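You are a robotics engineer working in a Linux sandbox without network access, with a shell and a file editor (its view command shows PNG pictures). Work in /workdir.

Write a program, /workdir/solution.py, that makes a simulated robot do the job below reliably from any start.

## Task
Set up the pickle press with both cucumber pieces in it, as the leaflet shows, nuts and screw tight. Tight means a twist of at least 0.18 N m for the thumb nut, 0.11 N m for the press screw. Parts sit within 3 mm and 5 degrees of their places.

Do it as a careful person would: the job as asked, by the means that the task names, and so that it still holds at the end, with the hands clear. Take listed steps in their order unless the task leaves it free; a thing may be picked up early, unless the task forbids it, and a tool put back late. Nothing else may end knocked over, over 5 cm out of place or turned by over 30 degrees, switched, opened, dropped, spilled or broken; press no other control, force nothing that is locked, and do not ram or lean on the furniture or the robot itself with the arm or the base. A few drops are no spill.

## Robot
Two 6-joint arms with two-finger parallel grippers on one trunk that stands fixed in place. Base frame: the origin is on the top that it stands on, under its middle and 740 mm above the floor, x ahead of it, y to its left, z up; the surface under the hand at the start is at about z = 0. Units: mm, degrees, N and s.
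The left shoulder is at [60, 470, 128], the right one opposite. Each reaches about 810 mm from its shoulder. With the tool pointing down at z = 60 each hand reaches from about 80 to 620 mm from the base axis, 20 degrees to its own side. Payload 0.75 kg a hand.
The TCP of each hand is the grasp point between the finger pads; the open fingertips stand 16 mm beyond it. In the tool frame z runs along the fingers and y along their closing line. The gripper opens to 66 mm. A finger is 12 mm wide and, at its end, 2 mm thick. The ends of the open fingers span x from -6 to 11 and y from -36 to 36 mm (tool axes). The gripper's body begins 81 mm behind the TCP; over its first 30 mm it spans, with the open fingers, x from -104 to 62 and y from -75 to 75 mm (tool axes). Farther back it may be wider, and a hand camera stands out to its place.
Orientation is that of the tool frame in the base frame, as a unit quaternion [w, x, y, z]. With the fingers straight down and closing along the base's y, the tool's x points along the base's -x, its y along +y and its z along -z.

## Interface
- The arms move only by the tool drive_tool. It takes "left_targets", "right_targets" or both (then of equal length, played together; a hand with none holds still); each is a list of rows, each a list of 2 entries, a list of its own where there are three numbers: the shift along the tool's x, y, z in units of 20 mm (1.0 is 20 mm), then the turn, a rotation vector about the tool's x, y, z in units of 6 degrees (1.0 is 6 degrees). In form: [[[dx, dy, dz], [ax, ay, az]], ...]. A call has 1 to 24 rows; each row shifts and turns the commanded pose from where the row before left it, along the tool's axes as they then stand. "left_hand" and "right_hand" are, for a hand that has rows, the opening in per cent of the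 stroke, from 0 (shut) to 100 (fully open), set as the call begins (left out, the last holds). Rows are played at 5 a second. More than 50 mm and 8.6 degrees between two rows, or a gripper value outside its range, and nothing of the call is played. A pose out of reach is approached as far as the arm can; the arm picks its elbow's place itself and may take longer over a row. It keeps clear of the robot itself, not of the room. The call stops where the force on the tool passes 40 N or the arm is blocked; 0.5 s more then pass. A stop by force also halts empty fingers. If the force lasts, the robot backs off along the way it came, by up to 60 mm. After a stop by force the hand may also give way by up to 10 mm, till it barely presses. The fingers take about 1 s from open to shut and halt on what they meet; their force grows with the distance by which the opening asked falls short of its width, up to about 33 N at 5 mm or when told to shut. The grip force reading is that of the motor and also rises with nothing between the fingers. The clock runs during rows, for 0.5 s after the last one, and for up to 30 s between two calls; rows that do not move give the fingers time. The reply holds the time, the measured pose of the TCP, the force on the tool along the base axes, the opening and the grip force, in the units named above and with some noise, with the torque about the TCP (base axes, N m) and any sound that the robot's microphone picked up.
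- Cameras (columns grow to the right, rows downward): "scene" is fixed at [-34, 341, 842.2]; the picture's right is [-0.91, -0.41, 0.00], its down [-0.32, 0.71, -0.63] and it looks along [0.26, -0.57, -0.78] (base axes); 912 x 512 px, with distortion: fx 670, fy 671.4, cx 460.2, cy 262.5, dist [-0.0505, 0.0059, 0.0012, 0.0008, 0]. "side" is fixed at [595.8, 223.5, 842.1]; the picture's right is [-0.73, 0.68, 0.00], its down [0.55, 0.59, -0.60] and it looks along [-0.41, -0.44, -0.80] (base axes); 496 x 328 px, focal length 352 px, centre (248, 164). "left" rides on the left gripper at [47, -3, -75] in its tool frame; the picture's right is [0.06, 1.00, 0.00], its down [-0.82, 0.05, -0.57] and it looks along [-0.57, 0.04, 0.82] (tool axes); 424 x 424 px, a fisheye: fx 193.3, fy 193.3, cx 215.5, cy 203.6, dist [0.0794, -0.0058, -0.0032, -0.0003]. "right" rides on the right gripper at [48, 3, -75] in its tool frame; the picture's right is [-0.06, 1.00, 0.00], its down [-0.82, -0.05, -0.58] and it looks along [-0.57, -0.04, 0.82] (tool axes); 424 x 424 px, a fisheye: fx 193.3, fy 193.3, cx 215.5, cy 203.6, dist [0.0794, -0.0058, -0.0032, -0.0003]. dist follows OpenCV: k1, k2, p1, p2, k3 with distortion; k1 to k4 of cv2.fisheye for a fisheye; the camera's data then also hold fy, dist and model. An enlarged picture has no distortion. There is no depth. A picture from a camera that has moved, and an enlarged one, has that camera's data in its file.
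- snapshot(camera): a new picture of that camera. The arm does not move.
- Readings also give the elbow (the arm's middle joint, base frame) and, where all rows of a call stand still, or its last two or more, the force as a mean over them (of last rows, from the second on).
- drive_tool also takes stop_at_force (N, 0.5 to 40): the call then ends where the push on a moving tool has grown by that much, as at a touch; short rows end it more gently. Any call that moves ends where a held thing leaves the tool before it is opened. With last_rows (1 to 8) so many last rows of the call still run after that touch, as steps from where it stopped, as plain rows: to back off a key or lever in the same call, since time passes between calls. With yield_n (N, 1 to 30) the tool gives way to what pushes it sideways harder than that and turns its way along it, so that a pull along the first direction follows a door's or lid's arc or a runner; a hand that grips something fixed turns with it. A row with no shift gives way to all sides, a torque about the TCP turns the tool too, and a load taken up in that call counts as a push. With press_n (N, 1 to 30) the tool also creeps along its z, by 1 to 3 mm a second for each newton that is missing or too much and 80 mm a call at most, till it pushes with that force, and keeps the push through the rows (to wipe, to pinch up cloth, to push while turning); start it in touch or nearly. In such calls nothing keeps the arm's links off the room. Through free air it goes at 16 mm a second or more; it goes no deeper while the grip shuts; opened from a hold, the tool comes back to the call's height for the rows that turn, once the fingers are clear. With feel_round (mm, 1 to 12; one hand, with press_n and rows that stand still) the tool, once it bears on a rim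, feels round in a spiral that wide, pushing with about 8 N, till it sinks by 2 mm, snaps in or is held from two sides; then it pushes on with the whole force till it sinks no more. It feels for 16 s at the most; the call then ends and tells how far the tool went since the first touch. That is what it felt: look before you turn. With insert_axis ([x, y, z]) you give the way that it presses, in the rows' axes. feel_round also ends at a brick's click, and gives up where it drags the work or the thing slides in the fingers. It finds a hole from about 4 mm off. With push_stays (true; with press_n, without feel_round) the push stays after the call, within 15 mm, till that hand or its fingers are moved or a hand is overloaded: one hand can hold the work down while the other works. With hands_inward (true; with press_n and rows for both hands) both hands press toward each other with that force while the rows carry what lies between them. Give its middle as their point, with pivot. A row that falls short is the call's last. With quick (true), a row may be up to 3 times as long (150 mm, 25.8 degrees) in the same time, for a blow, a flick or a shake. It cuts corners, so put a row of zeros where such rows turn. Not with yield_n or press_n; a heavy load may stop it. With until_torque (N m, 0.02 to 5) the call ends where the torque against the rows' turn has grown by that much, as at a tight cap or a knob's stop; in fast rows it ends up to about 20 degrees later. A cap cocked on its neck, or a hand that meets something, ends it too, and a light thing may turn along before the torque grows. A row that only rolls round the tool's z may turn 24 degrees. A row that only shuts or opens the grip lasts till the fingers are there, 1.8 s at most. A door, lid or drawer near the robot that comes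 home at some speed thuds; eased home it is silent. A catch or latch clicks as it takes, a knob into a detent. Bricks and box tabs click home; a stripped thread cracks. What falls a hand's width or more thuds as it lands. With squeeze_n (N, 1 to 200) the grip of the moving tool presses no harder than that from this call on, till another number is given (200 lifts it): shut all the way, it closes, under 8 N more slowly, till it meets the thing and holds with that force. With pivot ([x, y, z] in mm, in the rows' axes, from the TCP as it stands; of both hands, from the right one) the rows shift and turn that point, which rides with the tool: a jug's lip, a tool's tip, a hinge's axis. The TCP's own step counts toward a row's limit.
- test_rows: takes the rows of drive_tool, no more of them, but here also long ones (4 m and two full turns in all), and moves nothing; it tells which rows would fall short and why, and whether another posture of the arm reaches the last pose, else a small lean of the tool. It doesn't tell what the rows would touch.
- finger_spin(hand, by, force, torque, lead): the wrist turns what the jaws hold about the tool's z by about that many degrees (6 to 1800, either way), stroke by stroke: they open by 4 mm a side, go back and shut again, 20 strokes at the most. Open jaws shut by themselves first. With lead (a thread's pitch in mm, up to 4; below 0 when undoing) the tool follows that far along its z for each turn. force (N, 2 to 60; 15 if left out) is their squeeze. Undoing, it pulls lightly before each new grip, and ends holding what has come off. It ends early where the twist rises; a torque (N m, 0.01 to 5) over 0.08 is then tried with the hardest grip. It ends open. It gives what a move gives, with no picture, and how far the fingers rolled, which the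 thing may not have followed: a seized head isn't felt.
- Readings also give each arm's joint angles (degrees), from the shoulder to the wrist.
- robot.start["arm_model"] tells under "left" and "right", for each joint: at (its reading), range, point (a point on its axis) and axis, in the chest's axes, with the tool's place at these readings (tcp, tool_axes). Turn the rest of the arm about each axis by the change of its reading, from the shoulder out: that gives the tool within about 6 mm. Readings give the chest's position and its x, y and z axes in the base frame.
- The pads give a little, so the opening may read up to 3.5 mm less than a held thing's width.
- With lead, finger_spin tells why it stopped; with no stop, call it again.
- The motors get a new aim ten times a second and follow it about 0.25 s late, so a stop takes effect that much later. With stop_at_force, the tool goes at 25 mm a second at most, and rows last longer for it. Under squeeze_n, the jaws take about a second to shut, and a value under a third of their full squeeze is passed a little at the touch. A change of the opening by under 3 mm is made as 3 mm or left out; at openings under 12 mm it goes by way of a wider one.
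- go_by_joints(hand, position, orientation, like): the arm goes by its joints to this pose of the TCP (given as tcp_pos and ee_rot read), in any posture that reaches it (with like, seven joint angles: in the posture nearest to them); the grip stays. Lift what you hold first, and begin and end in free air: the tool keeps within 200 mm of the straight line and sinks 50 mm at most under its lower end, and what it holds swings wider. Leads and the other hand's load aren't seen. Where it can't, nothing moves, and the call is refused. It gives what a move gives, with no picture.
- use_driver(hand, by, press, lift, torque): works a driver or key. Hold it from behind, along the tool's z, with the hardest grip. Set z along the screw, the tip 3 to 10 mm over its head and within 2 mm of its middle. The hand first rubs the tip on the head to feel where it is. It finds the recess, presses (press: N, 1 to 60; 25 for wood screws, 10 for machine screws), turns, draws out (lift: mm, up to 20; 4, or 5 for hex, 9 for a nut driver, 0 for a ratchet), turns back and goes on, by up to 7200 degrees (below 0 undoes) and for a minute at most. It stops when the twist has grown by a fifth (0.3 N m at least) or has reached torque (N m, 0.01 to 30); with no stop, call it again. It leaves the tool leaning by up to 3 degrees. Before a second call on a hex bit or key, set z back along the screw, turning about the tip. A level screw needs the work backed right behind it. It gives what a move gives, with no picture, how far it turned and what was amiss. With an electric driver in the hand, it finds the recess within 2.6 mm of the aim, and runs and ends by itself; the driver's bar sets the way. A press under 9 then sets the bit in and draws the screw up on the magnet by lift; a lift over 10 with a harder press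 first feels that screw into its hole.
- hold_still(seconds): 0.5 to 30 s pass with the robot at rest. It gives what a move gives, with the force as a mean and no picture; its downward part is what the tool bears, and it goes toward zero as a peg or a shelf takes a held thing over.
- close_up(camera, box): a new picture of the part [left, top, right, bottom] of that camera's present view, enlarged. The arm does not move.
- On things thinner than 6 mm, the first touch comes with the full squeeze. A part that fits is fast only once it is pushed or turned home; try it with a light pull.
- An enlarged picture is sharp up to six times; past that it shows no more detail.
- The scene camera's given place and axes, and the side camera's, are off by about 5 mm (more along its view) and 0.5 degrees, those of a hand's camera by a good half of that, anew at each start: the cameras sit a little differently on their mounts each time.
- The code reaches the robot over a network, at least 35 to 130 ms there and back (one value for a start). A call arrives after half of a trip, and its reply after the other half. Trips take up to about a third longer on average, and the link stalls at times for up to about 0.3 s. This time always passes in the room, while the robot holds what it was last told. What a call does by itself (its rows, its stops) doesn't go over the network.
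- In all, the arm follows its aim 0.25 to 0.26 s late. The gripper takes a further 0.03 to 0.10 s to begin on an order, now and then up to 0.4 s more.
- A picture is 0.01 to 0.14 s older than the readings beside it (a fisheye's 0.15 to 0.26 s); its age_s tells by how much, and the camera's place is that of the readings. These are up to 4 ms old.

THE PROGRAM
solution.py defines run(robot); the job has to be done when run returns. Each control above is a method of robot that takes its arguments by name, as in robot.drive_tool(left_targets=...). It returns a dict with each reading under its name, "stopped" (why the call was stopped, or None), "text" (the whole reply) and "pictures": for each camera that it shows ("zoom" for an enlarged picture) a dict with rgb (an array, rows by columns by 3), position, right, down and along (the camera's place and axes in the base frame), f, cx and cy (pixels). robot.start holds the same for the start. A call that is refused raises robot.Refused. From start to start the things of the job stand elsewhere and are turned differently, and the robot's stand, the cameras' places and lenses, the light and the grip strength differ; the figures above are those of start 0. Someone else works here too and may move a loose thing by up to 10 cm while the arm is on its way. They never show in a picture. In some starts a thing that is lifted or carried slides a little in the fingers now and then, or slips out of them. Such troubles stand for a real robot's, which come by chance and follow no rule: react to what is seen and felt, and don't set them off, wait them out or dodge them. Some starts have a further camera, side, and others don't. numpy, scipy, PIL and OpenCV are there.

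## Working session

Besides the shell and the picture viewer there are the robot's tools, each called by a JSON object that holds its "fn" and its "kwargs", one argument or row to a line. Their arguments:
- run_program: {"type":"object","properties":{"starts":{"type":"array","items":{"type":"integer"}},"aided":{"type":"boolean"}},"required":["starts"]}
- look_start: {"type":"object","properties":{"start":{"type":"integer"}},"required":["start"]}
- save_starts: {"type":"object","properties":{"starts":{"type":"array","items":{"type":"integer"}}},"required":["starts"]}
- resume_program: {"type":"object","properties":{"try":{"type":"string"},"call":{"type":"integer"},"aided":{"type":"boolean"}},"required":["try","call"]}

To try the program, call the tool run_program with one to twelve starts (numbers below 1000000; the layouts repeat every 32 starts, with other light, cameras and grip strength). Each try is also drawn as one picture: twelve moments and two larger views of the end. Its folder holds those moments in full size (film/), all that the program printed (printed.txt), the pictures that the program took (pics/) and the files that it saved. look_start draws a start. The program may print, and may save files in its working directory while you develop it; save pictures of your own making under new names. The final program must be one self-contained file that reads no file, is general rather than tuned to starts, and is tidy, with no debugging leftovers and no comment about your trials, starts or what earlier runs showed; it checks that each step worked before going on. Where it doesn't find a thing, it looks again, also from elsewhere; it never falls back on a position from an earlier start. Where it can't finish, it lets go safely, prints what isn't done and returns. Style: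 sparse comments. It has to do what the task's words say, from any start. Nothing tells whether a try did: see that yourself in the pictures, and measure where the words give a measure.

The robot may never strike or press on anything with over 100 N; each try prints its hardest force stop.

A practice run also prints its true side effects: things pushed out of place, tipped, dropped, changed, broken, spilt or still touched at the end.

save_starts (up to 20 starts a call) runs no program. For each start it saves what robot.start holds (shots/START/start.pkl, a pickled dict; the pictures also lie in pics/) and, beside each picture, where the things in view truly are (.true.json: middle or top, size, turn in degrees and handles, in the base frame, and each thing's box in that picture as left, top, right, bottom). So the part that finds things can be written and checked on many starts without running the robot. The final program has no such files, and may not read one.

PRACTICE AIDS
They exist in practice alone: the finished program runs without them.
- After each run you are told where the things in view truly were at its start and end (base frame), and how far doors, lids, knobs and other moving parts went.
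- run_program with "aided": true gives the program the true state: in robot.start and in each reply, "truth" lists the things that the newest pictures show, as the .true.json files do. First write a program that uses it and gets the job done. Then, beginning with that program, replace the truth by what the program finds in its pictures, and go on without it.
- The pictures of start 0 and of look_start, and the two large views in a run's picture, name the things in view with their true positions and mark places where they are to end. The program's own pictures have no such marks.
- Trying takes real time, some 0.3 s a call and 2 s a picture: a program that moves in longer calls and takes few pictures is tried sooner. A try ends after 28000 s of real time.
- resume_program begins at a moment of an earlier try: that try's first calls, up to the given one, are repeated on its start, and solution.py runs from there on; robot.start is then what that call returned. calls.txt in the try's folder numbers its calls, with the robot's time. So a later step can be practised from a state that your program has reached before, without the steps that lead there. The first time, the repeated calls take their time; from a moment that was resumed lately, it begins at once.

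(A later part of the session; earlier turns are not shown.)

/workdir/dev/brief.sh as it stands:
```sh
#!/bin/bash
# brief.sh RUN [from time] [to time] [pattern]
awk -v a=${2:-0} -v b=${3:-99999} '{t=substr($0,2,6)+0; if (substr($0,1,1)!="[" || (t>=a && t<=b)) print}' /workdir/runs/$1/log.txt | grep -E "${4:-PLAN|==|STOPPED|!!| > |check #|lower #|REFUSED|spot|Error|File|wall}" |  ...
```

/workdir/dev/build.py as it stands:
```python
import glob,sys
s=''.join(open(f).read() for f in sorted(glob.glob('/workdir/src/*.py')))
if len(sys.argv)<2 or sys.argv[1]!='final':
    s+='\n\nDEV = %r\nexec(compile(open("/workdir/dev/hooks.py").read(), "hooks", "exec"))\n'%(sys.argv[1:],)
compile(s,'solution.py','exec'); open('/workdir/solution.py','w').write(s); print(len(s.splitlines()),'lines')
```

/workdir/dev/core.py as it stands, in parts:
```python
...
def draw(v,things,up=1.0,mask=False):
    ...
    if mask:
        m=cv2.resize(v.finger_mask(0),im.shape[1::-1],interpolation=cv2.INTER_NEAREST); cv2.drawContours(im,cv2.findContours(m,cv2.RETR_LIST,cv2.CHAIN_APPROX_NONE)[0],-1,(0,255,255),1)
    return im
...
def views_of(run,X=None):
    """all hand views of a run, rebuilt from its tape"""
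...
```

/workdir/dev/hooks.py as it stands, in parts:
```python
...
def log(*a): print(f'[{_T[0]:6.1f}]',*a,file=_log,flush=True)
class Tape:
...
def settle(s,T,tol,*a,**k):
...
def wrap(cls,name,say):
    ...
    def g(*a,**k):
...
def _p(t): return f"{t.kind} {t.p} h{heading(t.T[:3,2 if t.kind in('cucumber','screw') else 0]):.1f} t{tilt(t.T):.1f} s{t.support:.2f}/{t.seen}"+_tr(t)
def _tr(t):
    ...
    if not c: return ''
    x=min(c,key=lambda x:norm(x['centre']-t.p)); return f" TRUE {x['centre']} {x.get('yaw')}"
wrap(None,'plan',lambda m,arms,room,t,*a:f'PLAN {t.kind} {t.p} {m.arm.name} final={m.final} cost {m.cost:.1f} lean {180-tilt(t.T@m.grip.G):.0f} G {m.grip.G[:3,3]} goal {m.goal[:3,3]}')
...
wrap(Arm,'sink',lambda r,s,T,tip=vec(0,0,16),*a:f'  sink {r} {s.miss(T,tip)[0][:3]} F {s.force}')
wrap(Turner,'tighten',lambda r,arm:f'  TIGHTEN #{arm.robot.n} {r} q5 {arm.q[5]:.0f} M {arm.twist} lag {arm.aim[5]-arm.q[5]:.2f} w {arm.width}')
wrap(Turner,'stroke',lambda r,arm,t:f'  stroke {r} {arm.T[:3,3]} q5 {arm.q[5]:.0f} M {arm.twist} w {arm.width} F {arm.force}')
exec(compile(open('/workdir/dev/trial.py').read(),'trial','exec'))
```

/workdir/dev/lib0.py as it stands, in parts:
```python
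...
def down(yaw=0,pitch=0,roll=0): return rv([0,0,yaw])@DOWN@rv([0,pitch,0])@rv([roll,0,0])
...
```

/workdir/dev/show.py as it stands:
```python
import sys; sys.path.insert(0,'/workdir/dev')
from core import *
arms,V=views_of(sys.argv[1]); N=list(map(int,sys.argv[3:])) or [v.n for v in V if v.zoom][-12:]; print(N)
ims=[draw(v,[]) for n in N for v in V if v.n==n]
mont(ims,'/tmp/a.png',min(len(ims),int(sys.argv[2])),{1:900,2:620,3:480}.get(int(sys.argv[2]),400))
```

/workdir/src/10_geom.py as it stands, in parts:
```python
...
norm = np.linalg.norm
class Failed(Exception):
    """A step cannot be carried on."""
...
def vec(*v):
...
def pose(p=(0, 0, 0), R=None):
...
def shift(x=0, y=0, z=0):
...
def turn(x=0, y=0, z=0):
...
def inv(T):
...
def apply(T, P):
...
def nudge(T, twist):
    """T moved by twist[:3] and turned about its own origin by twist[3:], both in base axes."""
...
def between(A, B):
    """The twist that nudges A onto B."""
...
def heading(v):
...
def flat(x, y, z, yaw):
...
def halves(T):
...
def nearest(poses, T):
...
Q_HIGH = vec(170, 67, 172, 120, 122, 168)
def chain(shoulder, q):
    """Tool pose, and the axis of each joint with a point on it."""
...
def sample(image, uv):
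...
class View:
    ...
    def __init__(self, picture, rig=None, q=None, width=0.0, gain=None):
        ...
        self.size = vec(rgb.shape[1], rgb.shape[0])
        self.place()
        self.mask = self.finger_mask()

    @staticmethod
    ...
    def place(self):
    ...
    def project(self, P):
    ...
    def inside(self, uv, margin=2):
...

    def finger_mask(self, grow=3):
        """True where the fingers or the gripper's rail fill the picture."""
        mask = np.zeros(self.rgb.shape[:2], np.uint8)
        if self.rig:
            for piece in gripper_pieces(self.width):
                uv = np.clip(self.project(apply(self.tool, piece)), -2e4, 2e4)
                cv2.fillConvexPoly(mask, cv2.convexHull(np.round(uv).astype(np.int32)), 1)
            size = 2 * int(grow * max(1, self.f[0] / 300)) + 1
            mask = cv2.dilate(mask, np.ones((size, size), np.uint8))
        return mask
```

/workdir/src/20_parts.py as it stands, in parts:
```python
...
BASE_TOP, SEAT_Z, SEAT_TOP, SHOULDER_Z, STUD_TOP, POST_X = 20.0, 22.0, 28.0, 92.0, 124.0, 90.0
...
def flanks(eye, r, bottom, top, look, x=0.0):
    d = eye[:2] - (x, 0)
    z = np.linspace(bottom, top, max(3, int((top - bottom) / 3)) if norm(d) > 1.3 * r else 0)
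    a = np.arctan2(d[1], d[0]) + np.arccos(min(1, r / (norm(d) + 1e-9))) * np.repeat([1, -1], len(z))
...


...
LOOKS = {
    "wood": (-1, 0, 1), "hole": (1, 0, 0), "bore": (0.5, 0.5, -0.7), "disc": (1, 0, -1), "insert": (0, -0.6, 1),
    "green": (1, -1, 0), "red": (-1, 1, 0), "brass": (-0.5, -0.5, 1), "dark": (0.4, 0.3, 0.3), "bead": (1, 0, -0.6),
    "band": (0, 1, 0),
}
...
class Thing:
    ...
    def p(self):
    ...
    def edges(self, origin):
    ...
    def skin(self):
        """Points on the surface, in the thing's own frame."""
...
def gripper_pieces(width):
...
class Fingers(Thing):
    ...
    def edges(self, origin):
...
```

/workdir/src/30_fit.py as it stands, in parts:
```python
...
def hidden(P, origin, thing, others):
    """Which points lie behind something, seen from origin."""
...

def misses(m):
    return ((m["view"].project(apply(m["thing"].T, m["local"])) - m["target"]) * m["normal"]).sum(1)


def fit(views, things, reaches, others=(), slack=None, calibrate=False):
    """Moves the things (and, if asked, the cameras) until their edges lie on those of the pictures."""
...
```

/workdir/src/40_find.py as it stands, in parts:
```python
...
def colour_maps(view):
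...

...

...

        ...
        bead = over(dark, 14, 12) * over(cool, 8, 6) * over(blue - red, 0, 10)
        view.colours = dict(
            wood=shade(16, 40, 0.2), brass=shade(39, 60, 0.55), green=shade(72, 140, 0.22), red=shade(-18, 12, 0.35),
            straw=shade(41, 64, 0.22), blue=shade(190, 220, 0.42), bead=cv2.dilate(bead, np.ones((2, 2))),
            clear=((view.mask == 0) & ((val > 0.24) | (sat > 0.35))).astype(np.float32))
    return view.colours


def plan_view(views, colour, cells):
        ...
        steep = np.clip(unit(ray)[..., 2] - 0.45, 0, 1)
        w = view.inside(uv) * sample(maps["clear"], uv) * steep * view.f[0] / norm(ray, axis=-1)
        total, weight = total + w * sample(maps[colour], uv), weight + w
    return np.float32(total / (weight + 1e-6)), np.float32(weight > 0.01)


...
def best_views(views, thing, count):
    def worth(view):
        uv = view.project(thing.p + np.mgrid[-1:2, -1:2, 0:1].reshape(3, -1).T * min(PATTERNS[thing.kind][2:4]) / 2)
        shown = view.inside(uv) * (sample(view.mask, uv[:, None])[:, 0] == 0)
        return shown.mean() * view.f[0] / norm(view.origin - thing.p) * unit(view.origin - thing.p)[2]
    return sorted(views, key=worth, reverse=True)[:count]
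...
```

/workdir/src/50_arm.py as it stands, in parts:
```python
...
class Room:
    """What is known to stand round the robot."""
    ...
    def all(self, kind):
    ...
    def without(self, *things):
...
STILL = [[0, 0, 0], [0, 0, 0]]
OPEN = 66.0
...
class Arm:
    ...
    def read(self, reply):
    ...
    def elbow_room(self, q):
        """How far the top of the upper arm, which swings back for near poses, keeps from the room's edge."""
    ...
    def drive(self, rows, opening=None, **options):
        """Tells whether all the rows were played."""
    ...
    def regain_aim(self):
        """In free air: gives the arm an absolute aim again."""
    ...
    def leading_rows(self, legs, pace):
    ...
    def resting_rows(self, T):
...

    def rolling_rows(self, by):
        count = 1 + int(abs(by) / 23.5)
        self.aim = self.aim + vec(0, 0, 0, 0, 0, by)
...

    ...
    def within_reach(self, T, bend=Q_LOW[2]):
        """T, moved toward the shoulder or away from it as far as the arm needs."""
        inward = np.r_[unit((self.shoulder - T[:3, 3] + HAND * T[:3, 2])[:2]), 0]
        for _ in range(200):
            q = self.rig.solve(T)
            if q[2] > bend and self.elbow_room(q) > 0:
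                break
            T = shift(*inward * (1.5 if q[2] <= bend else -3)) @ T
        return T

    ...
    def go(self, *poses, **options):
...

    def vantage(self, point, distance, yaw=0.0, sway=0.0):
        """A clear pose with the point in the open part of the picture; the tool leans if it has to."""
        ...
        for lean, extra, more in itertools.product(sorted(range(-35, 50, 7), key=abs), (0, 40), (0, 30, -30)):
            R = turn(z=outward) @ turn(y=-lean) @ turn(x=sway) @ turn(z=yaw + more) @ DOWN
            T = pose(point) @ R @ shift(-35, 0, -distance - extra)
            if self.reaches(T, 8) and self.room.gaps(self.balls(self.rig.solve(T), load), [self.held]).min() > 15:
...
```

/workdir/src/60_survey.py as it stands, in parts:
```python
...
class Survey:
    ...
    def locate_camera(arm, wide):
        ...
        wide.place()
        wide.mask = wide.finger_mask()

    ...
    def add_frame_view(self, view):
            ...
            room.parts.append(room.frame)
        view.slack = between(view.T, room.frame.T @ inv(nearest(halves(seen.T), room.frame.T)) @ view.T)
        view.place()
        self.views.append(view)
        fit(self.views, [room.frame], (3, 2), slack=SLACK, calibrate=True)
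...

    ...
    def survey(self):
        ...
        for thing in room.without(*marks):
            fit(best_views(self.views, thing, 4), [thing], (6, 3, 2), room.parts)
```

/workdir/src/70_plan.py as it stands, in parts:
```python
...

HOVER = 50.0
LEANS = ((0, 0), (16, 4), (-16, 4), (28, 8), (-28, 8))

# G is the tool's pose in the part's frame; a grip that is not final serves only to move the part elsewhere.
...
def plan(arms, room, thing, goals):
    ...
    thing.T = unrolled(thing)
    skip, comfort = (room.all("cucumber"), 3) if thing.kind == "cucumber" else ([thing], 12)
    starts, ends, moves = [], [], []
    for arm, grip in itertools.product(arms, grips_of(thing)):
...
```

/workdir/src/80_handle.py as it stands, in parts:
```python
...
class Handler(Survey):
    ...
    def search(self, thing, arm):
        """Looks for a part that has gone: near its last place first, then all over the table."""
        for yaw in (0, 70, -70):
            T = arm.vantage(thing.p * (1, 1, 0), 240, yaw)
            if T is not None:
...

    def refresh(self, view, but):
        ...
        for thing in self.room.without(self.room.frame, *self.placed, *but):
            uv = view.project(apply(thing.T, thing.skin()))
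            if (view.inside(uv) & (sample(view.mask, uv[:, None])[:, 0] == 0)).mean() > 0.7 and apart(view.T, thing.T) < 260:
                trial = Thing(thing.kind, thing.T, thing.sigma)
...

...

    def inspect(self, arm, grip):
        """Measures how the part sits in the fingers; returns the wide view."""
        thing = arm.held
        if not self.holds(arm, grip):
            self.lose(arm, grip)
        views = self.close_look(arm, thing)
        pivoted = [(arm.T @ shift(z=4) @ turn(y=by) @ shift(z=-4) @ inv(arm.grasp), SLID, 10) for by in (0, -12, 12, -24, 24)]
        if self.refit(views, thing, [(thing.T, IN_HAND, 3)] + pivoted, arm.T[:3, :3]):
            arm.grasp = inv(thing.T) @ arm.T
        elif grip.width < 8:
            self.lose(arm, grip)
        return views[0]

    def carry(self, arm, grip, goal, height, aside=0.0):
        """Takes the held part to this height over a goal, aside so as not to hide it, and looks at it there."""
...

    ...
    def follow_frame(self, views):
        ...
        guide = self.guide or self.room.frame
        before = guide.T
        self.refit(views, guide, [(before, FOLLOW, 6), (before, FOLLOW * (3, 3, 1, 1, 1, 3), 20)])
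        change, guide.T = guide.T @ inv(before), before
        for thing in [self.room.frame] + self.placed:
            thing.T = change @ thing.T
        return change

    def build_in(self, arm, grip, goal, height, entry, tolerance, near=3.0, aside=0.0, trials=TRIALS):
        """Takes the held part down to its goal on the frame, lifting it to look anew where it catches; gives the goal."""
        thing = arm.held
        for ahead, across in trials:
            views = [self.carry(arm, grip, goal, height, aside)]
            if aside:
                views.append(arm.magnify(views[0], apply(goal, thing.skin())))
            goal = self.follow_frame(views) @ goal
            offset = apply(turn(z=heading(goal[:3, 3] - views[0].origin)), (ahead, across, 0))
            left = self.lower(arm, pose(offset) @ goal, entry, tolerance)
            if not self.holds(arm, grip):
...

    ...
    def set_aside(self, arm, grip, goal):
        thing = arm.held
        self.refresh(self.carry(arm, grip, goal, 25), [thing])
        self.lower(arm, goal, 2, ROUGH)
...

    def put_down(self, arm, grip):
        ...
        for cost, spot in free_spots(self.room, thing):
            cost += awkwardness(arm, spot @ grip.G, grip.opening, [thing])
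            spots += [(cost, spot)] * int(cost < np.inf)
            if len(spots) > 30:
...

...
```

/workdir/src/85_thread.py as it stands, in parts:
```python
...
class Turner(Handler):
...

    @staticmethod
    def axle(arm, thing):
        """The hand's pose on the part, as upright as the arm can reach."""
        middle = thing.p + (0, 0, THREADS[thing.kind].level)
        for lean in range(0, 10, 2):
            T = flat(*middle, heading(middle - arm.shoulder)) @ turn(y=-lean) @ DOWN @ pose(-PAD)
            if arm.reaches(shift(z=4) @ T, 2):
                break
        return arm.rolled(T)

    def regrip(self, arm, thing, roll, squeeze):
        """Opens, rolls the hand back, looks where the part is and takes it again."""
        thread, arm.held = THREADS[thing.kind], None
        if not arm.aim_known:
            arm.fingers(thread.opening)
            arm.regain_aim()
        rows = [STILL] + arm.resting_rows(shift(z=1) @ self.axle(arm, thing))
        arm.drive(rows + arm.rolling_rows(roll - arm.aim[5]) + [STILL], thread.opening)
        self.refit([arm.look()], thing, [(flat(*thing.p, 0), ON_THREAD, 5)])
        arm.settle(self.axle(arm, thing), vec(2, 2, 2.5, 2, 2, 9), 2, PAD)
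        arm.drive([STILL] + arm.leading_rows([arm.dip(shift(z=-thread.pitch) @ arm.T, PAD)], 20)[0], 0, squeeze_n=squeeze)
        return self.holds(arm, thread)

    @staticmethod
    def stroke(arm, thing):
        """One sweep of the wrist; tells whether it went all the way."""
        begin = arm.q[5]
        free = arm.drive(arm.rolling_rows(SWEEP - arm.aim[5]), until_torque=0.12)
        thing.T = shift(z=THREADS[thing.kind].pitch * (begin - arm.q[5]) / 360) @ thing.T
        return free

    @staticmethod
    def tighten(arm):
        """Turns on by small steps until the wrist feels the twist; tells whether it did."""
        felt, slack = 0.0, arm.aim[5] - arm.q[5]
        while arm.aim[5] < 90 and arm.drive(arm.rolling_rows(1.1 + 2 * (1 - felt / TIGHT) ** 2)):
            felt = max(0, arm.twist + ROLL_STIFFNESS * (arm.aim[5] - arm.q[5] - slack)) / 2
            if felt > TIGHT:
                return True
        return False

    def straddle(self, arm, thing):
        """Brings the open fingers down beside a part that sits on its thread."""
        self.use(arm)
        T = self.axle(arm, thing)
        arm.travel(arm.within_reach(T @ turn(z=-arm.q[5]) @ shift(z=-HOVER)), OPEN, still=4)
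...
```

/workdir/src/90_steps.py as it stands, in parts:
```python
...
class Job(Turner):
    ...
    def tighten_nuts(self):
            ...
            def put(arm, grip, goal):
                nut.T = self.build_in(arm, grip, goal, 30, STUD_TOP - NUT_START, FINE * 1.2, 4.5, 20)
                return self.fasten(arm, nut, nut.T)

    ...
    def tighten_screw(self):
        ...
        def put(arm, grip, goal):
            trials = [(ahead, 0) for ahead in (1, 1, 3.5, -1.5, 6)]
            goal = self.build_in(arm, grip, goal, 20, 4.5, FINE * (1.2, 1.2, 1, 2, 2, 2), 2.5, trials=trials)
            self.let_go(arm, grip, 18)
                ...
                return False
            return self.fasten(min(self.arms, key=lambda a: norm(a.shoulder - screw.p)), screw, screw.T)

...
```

```bash
cd /workdir && python3 - <<'E'
def sub(p,*pairs):
    s=open(p).read()
    for a,b in pairs:
        assert s.count(a)==1,(p,a,s.count(a))
        s=s.replace(a,b)
    open(p,'w').write(s)

sub('src/10_geom.py',
('''        self.place()
        self.mask = self.finger_mask()
''','''        self.place()
        self.mask = self.hand_mask(self.tool, width)
'''),
('''    def finger_mask(self, grow=3):
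        """True where the fingers or the gripper's rail fill the picture."""
        mask = np.zeros(self.rgb.shape[:2], np.uint8)
        if self.rig:
            for piece in gripper_pieces(self.width):
                uv = np.clip(self.project(apply(self.tool, piece)), -2e4, 2e4)
                cv2.fillConvexPoly(mask, cv2.convexHull(np.round(uv).astype(np.int32)), 1)
            size = 2 * int(grow * max(1, self.f[0] / 300)) + 1
            mask = cv2.dilate(mask, np.ones((size, size), np.uint8))
        return mask
''','''    def lay_onto(self, thing, seen):
        """Moves the camera so that what it shows at the pose seen comes to lie on the thing."""
        self.slack = between(self.T, thing.T @ inv(seen) @ self.T)
        self.place()

    def hand_mask(self, tool, width):
        """True where a hand's fingers or their rail fill the picture."""
        mask = np.zeros(self.rgb.shape[:2], np.uint8)
        for piece in gripper_pieces(width):
            uv = np.clip(self.project(apply(tool, piece)), -2e4, 2e4)
            cv2.fillConvexPoly(mask, cv2.convexHull(np.round(uv).astype(np.int32)), 1)
        size = 2 * int(max(3, self.f[0] / 100)) + 1
        return cv2.dilate(mask, np.ones((size, size), np.uint8))

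    def shows(self, uv):
        return self.inside(uv) & (sample(self.mask, uv) == 0)
'''))
sub('src/20_parts.py',("max(3, int((top - bottom) / 3))","max(3, int((top - bottom) / 2.5))"))
s=open('src/30_fit.py').read()
s=s.replace('''def misses(m):''','''def scan(view, thing, others, reach, step, yaws=(0,)):
    """The thing's pose, shifted and turned on its floor, in which its edges best meet those of the picture."""
    groups = [g for g in thing.edges(view.origin) if g[3] in LOOKS]
    local, outward = (np.vstack([g[k] for g in groups]) for k in (0, 2))
    looks = np.vstack([np.tile(np.float32(LOOKS[g[3]]), (len(g[0]), 1)) for g in groups])
    keep = np.flatnonzero(~hidden(apply(thing.T, local), view.origin, thing, others))
    keep, best = keep[::1 + len(keep) // 70], (0, thing.T)
    shifts = np.mgrid[-reach:reach + 0.1:step, -reach:reach + 0.1:step, 0:1].reshape(3, -1).T
    for yaw in yaws if len(keep) else ():
        T = nudge(thing.T, vec(0, 0, 0, 0, 0, yaw))
        inner, outer = (view.project(apply(T, local[keep] + s * outward[keep]) + shifts[:, None]) for s in (-step, step))
        rise = ((sample(view.rgb, outer) - sample(view.rgb, inner)) * looks[keep]).sum(-1)
        score = (np.clip(rise, -10, 35) * (view.shows(inner) & view.shows(outer))).sum(1)
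        best = max(best, (score.max(), pose(shifts[score.argmax()]) @ T), key=lambda b: b[0])
    return best[1]


def misses(m):''')
open('src/30_fit.py','w').write(s)
sub('src/40_find.py',
('''        view.colours = dict(
''','''        maps = dict(
'''),
('''            clear=((view.mask == 0) & ((val > 0.24) | (sat > 0.35))).astype(np.float32))
''','''            clear=(view.mask == 0) & ((val > 0.24) | (sat > 0.35)))
        view.colours = {name: np.uint8(share * 255) for name, share in maps.items()}
'''),
('''sample(maps["clear"], uv) * steep''','''(sample(maps["clear"], uv) / 255) * steep'''),
('''total + w * sample(maps[colour], uv), weight''','''total + w * sample(maps[colour], uv) / 255, weight'''),
('''        shown = view.inside(uv) * (sample(view.mask, uv[:, None])[:, 0] == 0)
        return shown.mean() *''','''        return view.shows(uv).mean() *'''))
sub('src/50_arm.py',
('''        """T, moved toward the shoulder or away from it as far as the arm needs."""
''','''        """T, moved toward the shoulder or away from it, and leaned, as far as the arm needs."""
'''),
('''            if q[2] > bend and self.elbow_room(q) > 0:
                break
            T = shift(*inward * (1.5 if q[2] <= bend else -3)) @ T
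''','''            if q[2] <= bend or self.elbow_room(q) <= 0:
                T = shift(*inward * (1.5 if q[2] <= bend else -3)) @ T
            elif q[4] > Q_HIGH[4]:
                T = nudge(T, np.r_[0, 0, 0, -0.5 * chain(self.shoulder, q)[1][4]])
            else:
                break
'''),
('''    def vantage(self, point, distance, yaw=0.0, sway=0.0):''','''    def vantage(self, point, distance, yaw=0.0, sway=0.0, slant=0.0, offset=35.0):'''),
('''turn(y=-lean) @ turn(x=sway)''','''turn(y=-slant - lean) @ turn(x=sway)'''),
('''shift(-35, 0, -distance - extra)''','''shift(-offset, 0, -distance - extra)'''))
sub('src/60_survey.py',
('''wide.mask = wide.finger_mask()''','''wide.mask = wide.hand_mask(wide.tool, wide.width)'''),
('''        view.slack = between(view.T, room.frame.T @ inv(nearest(halves(seen.T), room.frame.T)) @ view.T)
        view.place()
''','''        view.lay_onto(room.frame, nearest(halves(seen.T), room.frame.T))
'''),
('''            fit(best_views(self.views, thing, 4), [thing], (6, 3, 2), room.parts)
''','''            fit(best_views(self.views, thing, 4), [thing], (6, 3, 2), room.parts)
        self.views = []
'''))
sub('src/70_plan.py',
('''    skip, comfort = (room.all("cucumber"), 3) if thing.kind == "cucumber" else ([thing], 12)
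''','''    skip, comfort = room.all(thing.kind) if thing.kind == "cucumber" else [thing], COMFORT.get(thing.kind, 12)
'''),
('''HOVER = 50.0
''','''HOVER = 50.0
COMFORT = {"cucumber": 3, "screw": 25}  # the room that the hand likes to have round it at the part's goal
'''))
sub('src/80_handle.py',
('''            uv = view.project(apply(thing.T, thing.skin()))
            if (view.inside(uv) & (sample(view.mask, uv[:, None])[:, 0] == 0)).mean() > 0.7 and''','''            if view.shows(view.project(apply(thing.T, thing.skin()))).mean() > 0.7 and'''),
('''        """Looks for a part that has gone: near its last place first, then all over the table."""
''','''        """Looks for a part that has gone: near its last place first, then all over the table."""
        self.use(arm)
'''),
('''    def inspect(self, arm, grip):
        """Measures how the part sits in the fingers; returns the wide view."""
        thing = arm.held
        if not self.holds(arm, grip):
            self.lose(arm, grip)
        views = self.close_look(arm, thing)
        pivoted = [(arm.T @ shift(z=4) @ turn(y=by) @ shift(z=-4) @ inv(arm.grasp), SLID, 10) for by in (0, -12, 12, -24, 24)]
        if self.refit(views, thing, [(thing.T, IN_HAND, 3)] + pivoted, arm.T[:3, :3]):
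            arm.grasp = inv(thing.T) @ arm.T
        elif grip.width < 8:
            self.lose(arm, grip)
        return views[0]
''','''    def measure_grasp(self, arm, views, firm=True):
        """Takes from the views how the part sits in the fingers, where it may have slid or pivoted."""
        thing = arm.held
        pivoted = [(arm.T @ shift(z=4) @ turn(y=by) @ shift(z=-4) @ inv(arm.grasp), SLID, 10) for by in (0, -12, 12, -24, 24)]
        seen = self.refit(views, thing, [(thing.T, IN_HAND, 3)] * firm + pivoted, arm.T[:3, :3])
        arm.grasp = inv(thing.T) @ arm.T
        return seen

    def inspect(self, arm, grip):
        """Makes sure of the part in the fingers; returns the wide and the enlarged view."""
        if not self.holds(arm, grip):
            self.lose(arm, grip)
        views = self.close_look(arm, arm.held)
        if not self.measure_grasp(arm, views) and grip.width < 8:
            self.lose(arm, grip)
        return views

    def witness(self, arm, own):
        """A hand cannot see a held part lean toward its camera, so the other hand looks from the side."""
        other, thing, guide = next(a for a in self.arms if a is not arm), arm.held, self.guide
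        T = other.vantage(guide.p + (0, 0, 35), 115, slant=45, offset=-20)
        if T is None:
            return
        other.travel(T, OPEN, still=4)
        arm.read(other.reply)
        own.q = arm.q
        own.place()
        wide = other.look()
        close = other.magnify(wide, np.vstack([apply(thing.T, thing.skin()), guide.p]))
        for view in (wide, close):
            view.mask |= view.hand_mask(arm.T, arm.width)
        seen = Thing(guide.kind, guide.T, FOLLOW)
        fit([wide, close], [seen], (10, 6, 3, 1.5, 1.1), self.room.without(guide))
        if seen.support > 0.45:
            close.lay_onto(guide, seen.T)
            self.measure_grasp(arm, [own, close], firm=False)
'''),
('''        before = guide.T
        self.refit(views, guide, [(before, FOLLOW, 6), (before, FOLLOW * (3, 3, 1, 1, 1, 3), 20)])
        change, guide.T = guide.T @ inv(before), before
        for thing in [self.room.frame] + self.placed:
            thing.T = change @ thing.T
        return change
''','''        before, others = guide.T, self.room.without(guide)
        guesses = ((scan(views[0], guide, others, reach, 4, range(-yaw, yaw + 1, 4)), FOLLOW, 6)
                   for reach, yaw in ((32, 12), (120, 32)))
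        if not (self.refit(views, guide, [(before, FOLLOW, 6)]) and guide.support > 0.6):
            self.refit(views, guide, itertools.chain([(guide.T, FOLLOW, 6)], guesses))
        change, guide.T = guide.T @ inv(before), before
        self.move_frame(change)
        return change

    def move_frame(self, change):
        for thing in [self.room.frame] + self.placed:
            thing.T = change @ thing.T
'''),
('''            views = [self.carry(arm, grip, goal, height, aside)]
            if aside:
                views.append(arm.magnify(views[0], apply(goal, thing.skin())))
            goal = self.follow_frame(views) @ goal
            offset = apply(turn(z=heading(goal[:3, 3] - views[0].origin)), (ahead, across, 0))
''','''            wide, close = self.carry(arm, grip, goal, height, aside)
            goal = self.follow_frame([wide] + ([arm.magnify(wide, apply(goal, thing.skin()))] if aside else [])) @ goal
            if thing.kind == "screw":
                self.witness(arm, close)
            slid = norm(between(grip.G, arm.grasp)[3:]) > 5
            if slid and awkwardness(arm, goal @ arm.grasp, arm.width, self.room.all(thing.kind)) == np.inf:
                break
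            offset = apply(turn(z=heading(goal[:3, 3] - wide.origin)), (ahead, across, 0))
'''),
('''self.refresh(self.carry(arm, grip, goal, 25), [thing])''','''self.use(arm)
        self.refresh(self.carry(arm, grip, goal, 25)[0], [thing])'''),
('''awkwardness(arm, spot @ grip.G, grip.opening, [thing])
            spots''','''awkwardness(arm, spot @ arm.grasp, grip.opening, [thing])
            spots'''))
s=open('src/85_thread.py').read()
a=s.index("    def regrip(")
s=s[:a]+'''    @staticmethod
    def seated(arm, thing):
        return -4 < arm.width - THREADS[thing.kind].width < 5

    def height(self, thing):
        """How far the part has still to go down."""
        return thing.p[2] - self.room.frame.p[2] - THREADS[thing.kind].home

    def sight(self, arm, thing):
        """Finds the part on its thread; where it has moved, the frame has gone with it."""
        view, before = arm.look(), flat(*thing.p, 0)
        scanned = scan(view, Thing(thing.kind, before), (), 18, 1.5)
        seen = self.refit([view], thing, [(before, ON_THREAD, 4), (scanned, ON_THREAD, 3)])
        self.move_frame(shift(*(thing.p - before[:3, 3])[:2]))
        return seen

    def regrip(self, arm, thing, roll, squeeze):
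        """Opens, rolls the hand back, looks where the part is and takes it again."""
        thread, arm.held = THREADS[thing.kind], None
        if not arm.aim_known:
            arm.fingers(thread.opening)
            arm.regain_aim()
        rows = [STILL] + arm.resting_rows(shift(z=1) @ self.axle(arm, thing))
        arm.drive(rows + arm.rolling_rows(roll - arm.aim[5]) + [STILL], thread.opening)
        if not self.sight(arm, thing):
            return False
        arm.settle(self.axle(arm, thing), vec(2, 2, 2.5, 2, 2, 9), 2, PAD)
        arm.drive([STILL] + arm.leading_rows([arm.dip(shift(z=-thread.pitch) @ arm.T, PAD)], 20)[0], 0, squeeze_n=squeeze)
        return self.seated(arm, thing)

    def stroke(self, arm, thing):
        """One sweep of the wrist, slower near the end of the thread; tells whether it went all the way."""
        begin, pitch = arm.q[5], THREADS[thing.kind].pitch
        free = arm.drive(arm.rolling_rows(SWEEP - arm.aim[5], 14 if self.height(thing) < pitch + 1 else 23.5), until_torque=0.12)
        thing.T = shift(z=pitch * (begin - arm.q[5]) / 360) @ thing.T
        return free

    def tighten(self, arm, thing):
        """Turns on by small steps until the wrist feels the twist; tells whether it did."""
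        felt, slack = 0.0, arm.aim[5] - arm.q[5]
        while arm.aim[5] < 60 and arm.drive(arm.rolling_rows((1.5 * TIGHT - felt) / ROLL_STIFFNESS)) and self.seated(arm, thing):
            felt = max(0, arm.twist + ROLL_STIFFNESS * (arm.aim[5] - arm.q[5] - slack)) / 2
            if felt > TIGHT:
                return True
        return False

    def straddle(self, arm, thing):
        """Brings the open fingers down beside a part that sits on its thread."""
        self.use(arm)
        T = self.axle(arm, thing)
        arm.travel(arm.within_reach(T @ turn(z=-arm.q[5]) @ shift(z=-HOVER)), OPEN, still=4)
        return self.sight(arm, thing) and arm.go(self.axle(arm, thing), pace=15)

    def screw_down(self, arm, thing):
        """Turns the part until it is tight; tells whether it came to that."""
        if not (arm.held or self.straddle(arm, thing)):
            return False
        for count in range(12):
            if not any(self.regrip(arm, thing, -SWEEP, 12) for _ in range(2)):
                break
            if not self.stroke(arm, thing) or count > 8:
                if any(self.regrip(arm, thing, 0, 200) for _ in range(2)) and self.tighten(arm, thing):
                    return True
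        return False

    def fasten(self, arm, thing):
        """Runs a part home from the start of its thread; tells whether it stayed on the thread."""
        for _ in range(5):
            tight = self.screw_down(arm, thing)
            self.let_go(arm, THREADS[thing.kind], 18)
            self.check(arm, thing, thing.T, ON_THREAD)
            x, y, z = apply(inv(self.room.frame.T), thing.p)
            if np.hypot(abs(x) - POST_X * (thing.kind == "nut"), y) > 6 or z < SHOULDER_Z:
                return False
            if tight and self.height(thing) < 4:
                return True
        raise Failed(f"the {thing.kind} does not get tight")
'''
open('src/85_thread.py','w').write(s)
sub('src/50_arm.py',('''    def rolling_rows(self, by):
        count = 1 + int(abs(by) / 23.5)''','''    def rolling_rows(self, by, pace=23.5):
        count = 1 + int(abs(by) / pace)'''))
sub('src/90_steps.py',
("return self.fasten(arm, nut, nut.T)","return self.fasten(arm, nut)"),
("norm(a.shoulder - screw.p)), screw, screw.T)","norm(a.shoulder - screw.p)), screw)"),
('''            trials = [(ahead, 0) for ahead in (1, 1, 3.5, -1.5, 6)]
''',''),
(", 2.5, trials=trials)",", 2.5)"))
sub('src/80_handle.py',(", aside=0.0, trials=TRIALS):",", aside=0.0):"),("for ahead, across in trials:","for ahead, across in TRIALS:"))
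sub('dev/hooks.py',("wrap(Turner,'tighten',lambda r,arm:","wrap(Handler,'witness',lambda r,s,arm,v:f'  witness #{s.robot.n} off {between(inv(arm.grip.G),inv(arm.grasp))} {_p(arm.held)}')\nwrap(Turner,'tighten',lambda r,s,arm,t:"),
("wrap(Turner,'stroke',lambda r,arm,t:","wrap(Turner,'stroke',lambda r,s,arm,t:"),
('''{x.get('yaw')}"''','''{x.get('yaw')} {x.get('tilt','')}"'''))
sub('dev/core.py',("v.finger_mask(0)","v.mask"))
E
cat > /tmp/t1.py <<'E'
import sys,re; sys.path.insert(0,'/workdir/dev')
from core import *
for run in sys.argv[1:]:
    arms,V=views_of(run); V={v.n:v for v in V}; job=Job.__new__(Job); job.room=Room()
    L=open(f'/workdir/runs/{run}/log.txt').read().splitlines(); out=[]
    for l in L:
        m=re.search(r'refit #(\d+) (\w+) (nut|screw) \[([^\]]*)\].* s([\d.]+)/(\d+) TRUE \[([^\]]*)\]',l)
        if not m or int(m[1]) not in V or V[int(m[1])].zoom: continue
        v=V[int(m[1])]; kind=m[3]; est=np.array(m[4].split(),float); tru=np.array(m[7].split(','),float)
        res=[]
        for d in ((0,0,0),(7,-5,1),(-9,8,-1)):
            t=Thing(kind,flat(*(est+d),0)); t0=time.time(); sc=scan(v,t,(),18,1.5); dt=time.time()-t0
            ok=job.refit([v],t,[(t.T,ON_THREAD,4),(sc,ON_THREAD,3)])
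            res.append(f'{"+" if ok else "FAIL"}{(t.p-tru+(0,0,8 if kind=="nut" else -20)).round(1)} {t.support:.2f}/{t.seen}')
        if any('FAIL' in r for r in res) or m[2]=='False' or kind=='screw': print(run[-2:],m[1],m[2][0],kind,*res)
E
python3 /tmp/t1.py 032_start64 032_start65 032_start66 032_start67
```

```text
64 300 F nut +[-0.5  0.4 -1.7] 0.82/33 +[-1.   0.  -0.8] 0.85/34 +[ 0.   0.8 -2.5] 0.78/31
64 341 T screw +[-0.9 -1.9  0.6] 0.71/20 +[-1.8 -1.1  1.9] 0.59/17 +[-0.7 -1.7 -0.2] 0.71/20
64 344 T screw +[-0.1 -0.6  0.6] 0.77/24 +[ 0.2 -0.5  1.4] 0.68/21 +[-0.2 -0.6 -0.2] 0.84/26
64 348 T screw +[-0.8 -1.3 -0.1] 0.65/20 +[-0.6 -1.3  0.5] 0.61/19 +[-1.8 -0.9 -1.3] 0.74/23
64 352 T screw +[-0.2 -0.7  0.7] 0.74/23 +[-0.1 -0.6  1.5] 0.74/23 +[-1.2 -1.9 -0.5] 0.81/26
64 356 T screw +[-0.5 -0.2  0.8] 0.68/21 +[-0.6 -0.4  1.5] 0.72/23 +[-1.6 -1.4 -0.3] 0.84/27
64 360 T screw +[-0.9 -0.7 -0.1] 0.84/27 +[-0.8 -0.8  0.7] 0.78/25 +[-1.5 -1.  -0.9] 0.84/27
64 366 T screw +[-2.5 -0.7  0.4] 0.65/20 +[-2.3 -0.4  1.1] 0.61/19 +[-2.3 -0.1 -0.5] 0.55/17
65 520 T screw +[-5.2 -3.6  1.2] 0.83/24 +[-5.5 -3.9  2.1] 0.79/23 +[-5.1 -3.4  0.3] 0.86/25
65 523 T screw +[-4.2 -1.5  1.1] 0.81/25 +[-4.  -1.4  1.9] 0.74/23 +[-4.6 -1.7  0.3] 0.87/27
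65 527 T screw +[-3.9 -1.9  0.5] 0.87/27 +[-3.9 -1.7  1.3] 0.84/26 +[-4.6 -2.6 -0.4] 0.84/27
65 531 T screw +[-4.1 -3.3  0.6] 0.72/23 +[-3.9 -3.   1.4] 0.72/23 +[-5.3 -3.4 -0.5] 0.75/24
65 536 T screw +[-3.5 -2.1  1.6] 0.74/23 +[-3.4 -2.   2.3] 0.74/23 +[-4.1 -2.6  0.8] 0.81/25
65 540 T screw +[-4.4 -2.9  0.6] 0.75/24 +[-4.1 -2.6  1.3] 0.75/24 +[-4.8 -3.5 -0.4] 0.81/26
65 546 T screw +[-4.7 -3.9  1. ] 0.84/27 +[-4.7 -3.9  1.8] 0.78/25 +[-4.5 -3.7  0.2] 0.78/25
66 264 F nut +[ 0.4  2.5 -0.9] 0.88/35 +[0.8 1.8 0. ] 0.95/38 +[ 0.1  3.1 -1.7] 0.85/34
66 272 F nut +[0.2 2.7 0.7] 0.92/33 +[-0.2  3.2  1.5] 0.94/34 +[ 0.8  1.9 -0.7] 0.81/29
66 319 F nut +[ 0.7  2.3 -0. ] 0.83/30 +[1.  1.3 1.1] 0.94/34 +[ 0.7  3.  -0.8] 0.81/30
66 323 F nut +[0.6 2.  0.1] 0.90/36 +[0.6 1.6 0.5] 0.93/37 +[ 0.5  2.7 -0.7] 0.88/35
66 330 F nut +[0.6 3.3 0.4] 0.94/33 +[0.3 3.6 1. ] 0.97/34 +[ 1.   2.6 -0.7] 0.91/32
66 377 F nut +[ 1.1  1.6 -0.2] 0.92/35 +[1.3 0.5 1. ] 0.95/35 +[ 0.9  2.4 -1.2] 0.82/31
66 383 F nut FAIL[-26.6   3.    0.6] 0.35/14 +[-0.   3.7  1.4] 0.90/28 FAIL[-35.6  11.   -0.4] 0.23/9
66 388 F nut FAIL[-26.6   4.    0.6] 0.09/3 FAIL[-19.6  -1.    1.6] 0.14/5 FAIL[-35.6  12.   -0.4] 0.10/4
66 393 F nut FAIL[-31.6   3.    0.6] 0.08/3 FAIL[-24.6  -2.    1.6] 0.39/13 FAIL[-40.6  11.   -0.4] 0.14/5
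```

```bash
cd /workdir && python3 dev/build.py tighten_screw 023_start37 tighten_nuts; (timeout 500 python3 dev/plantest.py 0 1 2 3 4 5 6 7 8 9 10 11 12 13 14 15 > /tmp/p1.txt 2>&1 &)
```

```text
1749 lines
```

{"fn": "resume_program", "kwargs": {
  "try": "023_start37",
  "call": 394,
  "aided": true
}}

```text
start 37: the program ran to its end; ended at 817 s after 100 calls; force stops 0; side effects: none; picture: runs/033_start37/film.png
truly, at the start (base frame, mm): enamel dish middle [410.0, 156.0, 25.0], turned 107.0 degrees; cucumber piece middle [94.0, 45.0, 15.0], turned 126.0 degrees; cucumber piece middle [284.0, 94.0, 21.0], turned -75.0 degrees; drop lid middle [410.0, -412.0, 15.0], turned -34.0 degrees; yoke bar middle [243.0, -107.0, 8.0], turned -102.0 degrees; thumb nut middle [168.0, -105.0, 8.0], turned 65.0 degrees; thumb nut middle [80.0, -204.0, 8.0], turned -10.0 degrees; press screw middle [192.0, -330.0, 21.0], turned 123.0 degrees; press frame middle [395.0, -120.0, 62.0], turned -90.0 degrees; bamboo board middle [254.0, 86.0, 5.0], turned -75.0 degrees; screw stand middle [300.0, -298.0, 11.0], turned -90.0 degrees; new cartridge middle [335.0, 300.0, 38.0], turned 90.0 degrees; leaflet middle [609.0, -51.0, 133.0], turned -92.0 degrees; lock knob middle [355.0, 470.0, 159.0], turned -90.0 degrees; sealing collar middle [355.0, 470.0, 116.0], turned -90.0 degrees; filter housing middle [355.0, 470.0, 87.0], turned 90.0 degrees
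truly, at the end (base frame, mm): enamel dish middle [394.0, -115.0, 47.0], turned 88.0 degrees; cucumber piece middle [370.0, -124.0, 41.0], turned -91.0 degrees; drop lid middle [395.0, -115.0, 71.0], turned 87.0 degrees; yoke bar middle [393.0, -115.0, 100.0], turned -92.0 degrees; thumb nut middle [391.0, -204.0, 116.0], turned 0.0 degrees; thumb nut middle [397.0, -24.0, 116.0], turned -74.0 degrees; press screw middle [393.0, -115.0, 117.0], turned -170.0 degrees; lock knob middle [355.0, 470.0, 159.0], turned -90.0 degrees; filter housing middle [355.0, 470.0, 87.0], turned 90.0 degrees; stained cartridge middle [355.0, 470.0, 70.0], turned 90.0 degrees; new cartridge middle [335.0, 300.0, 38.0], turned 90.0 degrees; screw stand middle [300.0, -298.0, 11.0], turned -90.0 degrees; leaflet middle [614.0, 500.0, 133.0], turned -90.0 degrees; steel tray middle [335.0, 660.0, 14.0], turned -90.0 degrees; press frame middle [394.0, -114.0, 62.0], turned -92.0 degrees; bamboo board middle [254.0, 87.0, 5.0], turned -75.0 degrees
```

```bash
cd /workdir && dev/brief.sh 033_start37 0 9999 "PLAN|==|STOPPED|!!| > |check #|lower #|REFUSED|spot|Error|File|wall|TIGHT|inspect|witness|refit.*yoke"; N=$(grep -o "witness #[0-9]*" runs/033_start37/log.txt | head -1 | cut -d# -f2); python3 dev/show.py 033_start37 2 $((N-1)) $N; cat /tmp/p1.txt
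```

```text
[650.4] PLAN screw [204.6 -347.97 20.8 ] right final=True cost 10.1 lean 29 G [1.24 0. 4.06] goal [399.5 -122.05 154.53]
[661.6] > drive_tool 400 | right hand out of reach, approached as far as the arm can: row 3 (row 3: the arm would meet the robot's body; short by 5.0 mm and 0.0 degrees)
[663.0] !! pick Retry 1363
[663.0] PLAN screw [206.56 -348.12 20.78] right final=True cost 11.2 lean 35 G [6.14 -2.24 6.87] goal [399.5 -122.05 154.53]
[681.8] inspect #414 w 40.0 off [-0.37 0.12 -0.44 -0.24 -0.02 0.68] screw [398.36 -123.36 170.24] h-11.5 t0.8 s0.86/81 TRUE [397.0, -124.0, 150.0] -150.0 0
[681.8] refit #414 False yoke [399.38 -122.47 92.53] h90.8 t0.4 s0.37/54 TRUE [392.0, -116.0, 100.0] -92.0 0
[681.8] refit #414 True yoke [394.28 -115.25 91.03] h87.6 t0.4 s0.61/91 TRUE [392.0, -116.0, 100.0] -92.0 0
[688.9] witness #417 off [-0.73 0.11 0.14 -0.33 -0.03 0.9 ] screw [399.23 -124.05 167.95] h-5.9 t0.9 s0.87/76 TRUE [397.0, -125.0, 148.0] -150.0 0
[702.9] lower #427 [4.95 -2.14 5.16 -0.26 -1.38 -1.16] F [0.2 -9. 14.2]
[706.5] inspect #431 w 40.0 off [-0.8 0.22 0.14 -0.25 -0.09 0.55] screw [395.52 -116.19 171.6 ] h90.8 t1.5 s0.93/89 TRUE [393.0, -117.0, 151.0] -152.0 2
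[706.5] refit #431 True yoke [394.63 -115.01 91.09] h87.6 t0.3 s0.70/94 TRUE [392.0, -116.0, 100.0] -92.0 0
[708.8] witness #434 off [-1.21 -0.92 1.14 -0.35 0.19 0.77] screw [397.18 -118.26 174.05] h73.1 t0.7 s0.84/70 TRUE [394.0, -118.0, 154.0] -152.0 1
[721.8] lower #443 [1.82 -1.29 0.5 1.02 0.13 -1.47] F [-6.6 -10.4 12.2]
[727.2] refit #448 True yoke [395.41 -114.84 90.88] h87.6 t0.4 s0.76/96 TRUE [393.0, -116.0, 100.0] -92.0 0
[727.2] check #448 [-2.7 -0.28 1.39 -0.01 0.07 -0. ]
[792.7] STOPPED drive_tool stopped in row 14 (right hand): the torque grew by the amount asked; the commanded pose is now the measured one
[805.3] TIGHTEN #487 True q5 10 M 0.51 lag 2.28 w 40.6
[810.9] refit #492 True yoke [394.93 -115.13 90.89] h87.8 t0.4 s0.51/41 TRUE [393.0, -115.0, 100.0] -92.0 0
[810.9] refit #492 False yoke [394.93 -115.13 90.89] h87.8 t0.4 s0.29/51 TRUE [393.0, -115.0, 100.0] -92.0 0
[810.9] check #492 [2.45 -0.14 0.26 0. 0. -0. ]
[813.8] == checkpoint tighten_screw call 493
[817.1] wall 155
[416, 417]
0 [ 395 -170] di:r5/16 cu:r2/0 (9s) cu:r8/0 li:r3/0 yo:r1/0 nu:r3/4 nu:r*24/28 nu:r0/0 sc:r3/28
1 [295 -70] di:l1/0 cu:l2/0 (12s) cu:l16/16 (7s) li:r2/0 yo:r1/0 nu:r*24/28 (9s) nu:r0/0 (9s) nu:r*20/16 (7s) nu:r0/0 sc:r11/34
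2 [345 -70] di:l3/0 cu:l3/0 (8s) cu:l*19/0 cu:r2/0 li:r8/0 yo:r1/0 nu:r0/0 nu:r2/4 sc:r2/28
3 [345 -70] di:l7/16 cu:l2/0 (7s) cu:r14/22 li:r2/0 yo:r1/0 nu:r0/0 (7s) nu:r*24/28 (6s) nu:l0/0 sc:r2/28
4 [395 -70] di:l5/16 cu:l6/0 cu:r2/0 li:r2/0 yo:r1/0 nu:r0/0 nu:r*18/0 (7s) nu:l2/4 sc:r2/28
5 [ 395 -120] di:l9/28 cu:r7/15 (8s) cu:r15/0 li:r3/0 yo:r1/0 nu:r0/0 nu:r0/0 sc:r11/28
```

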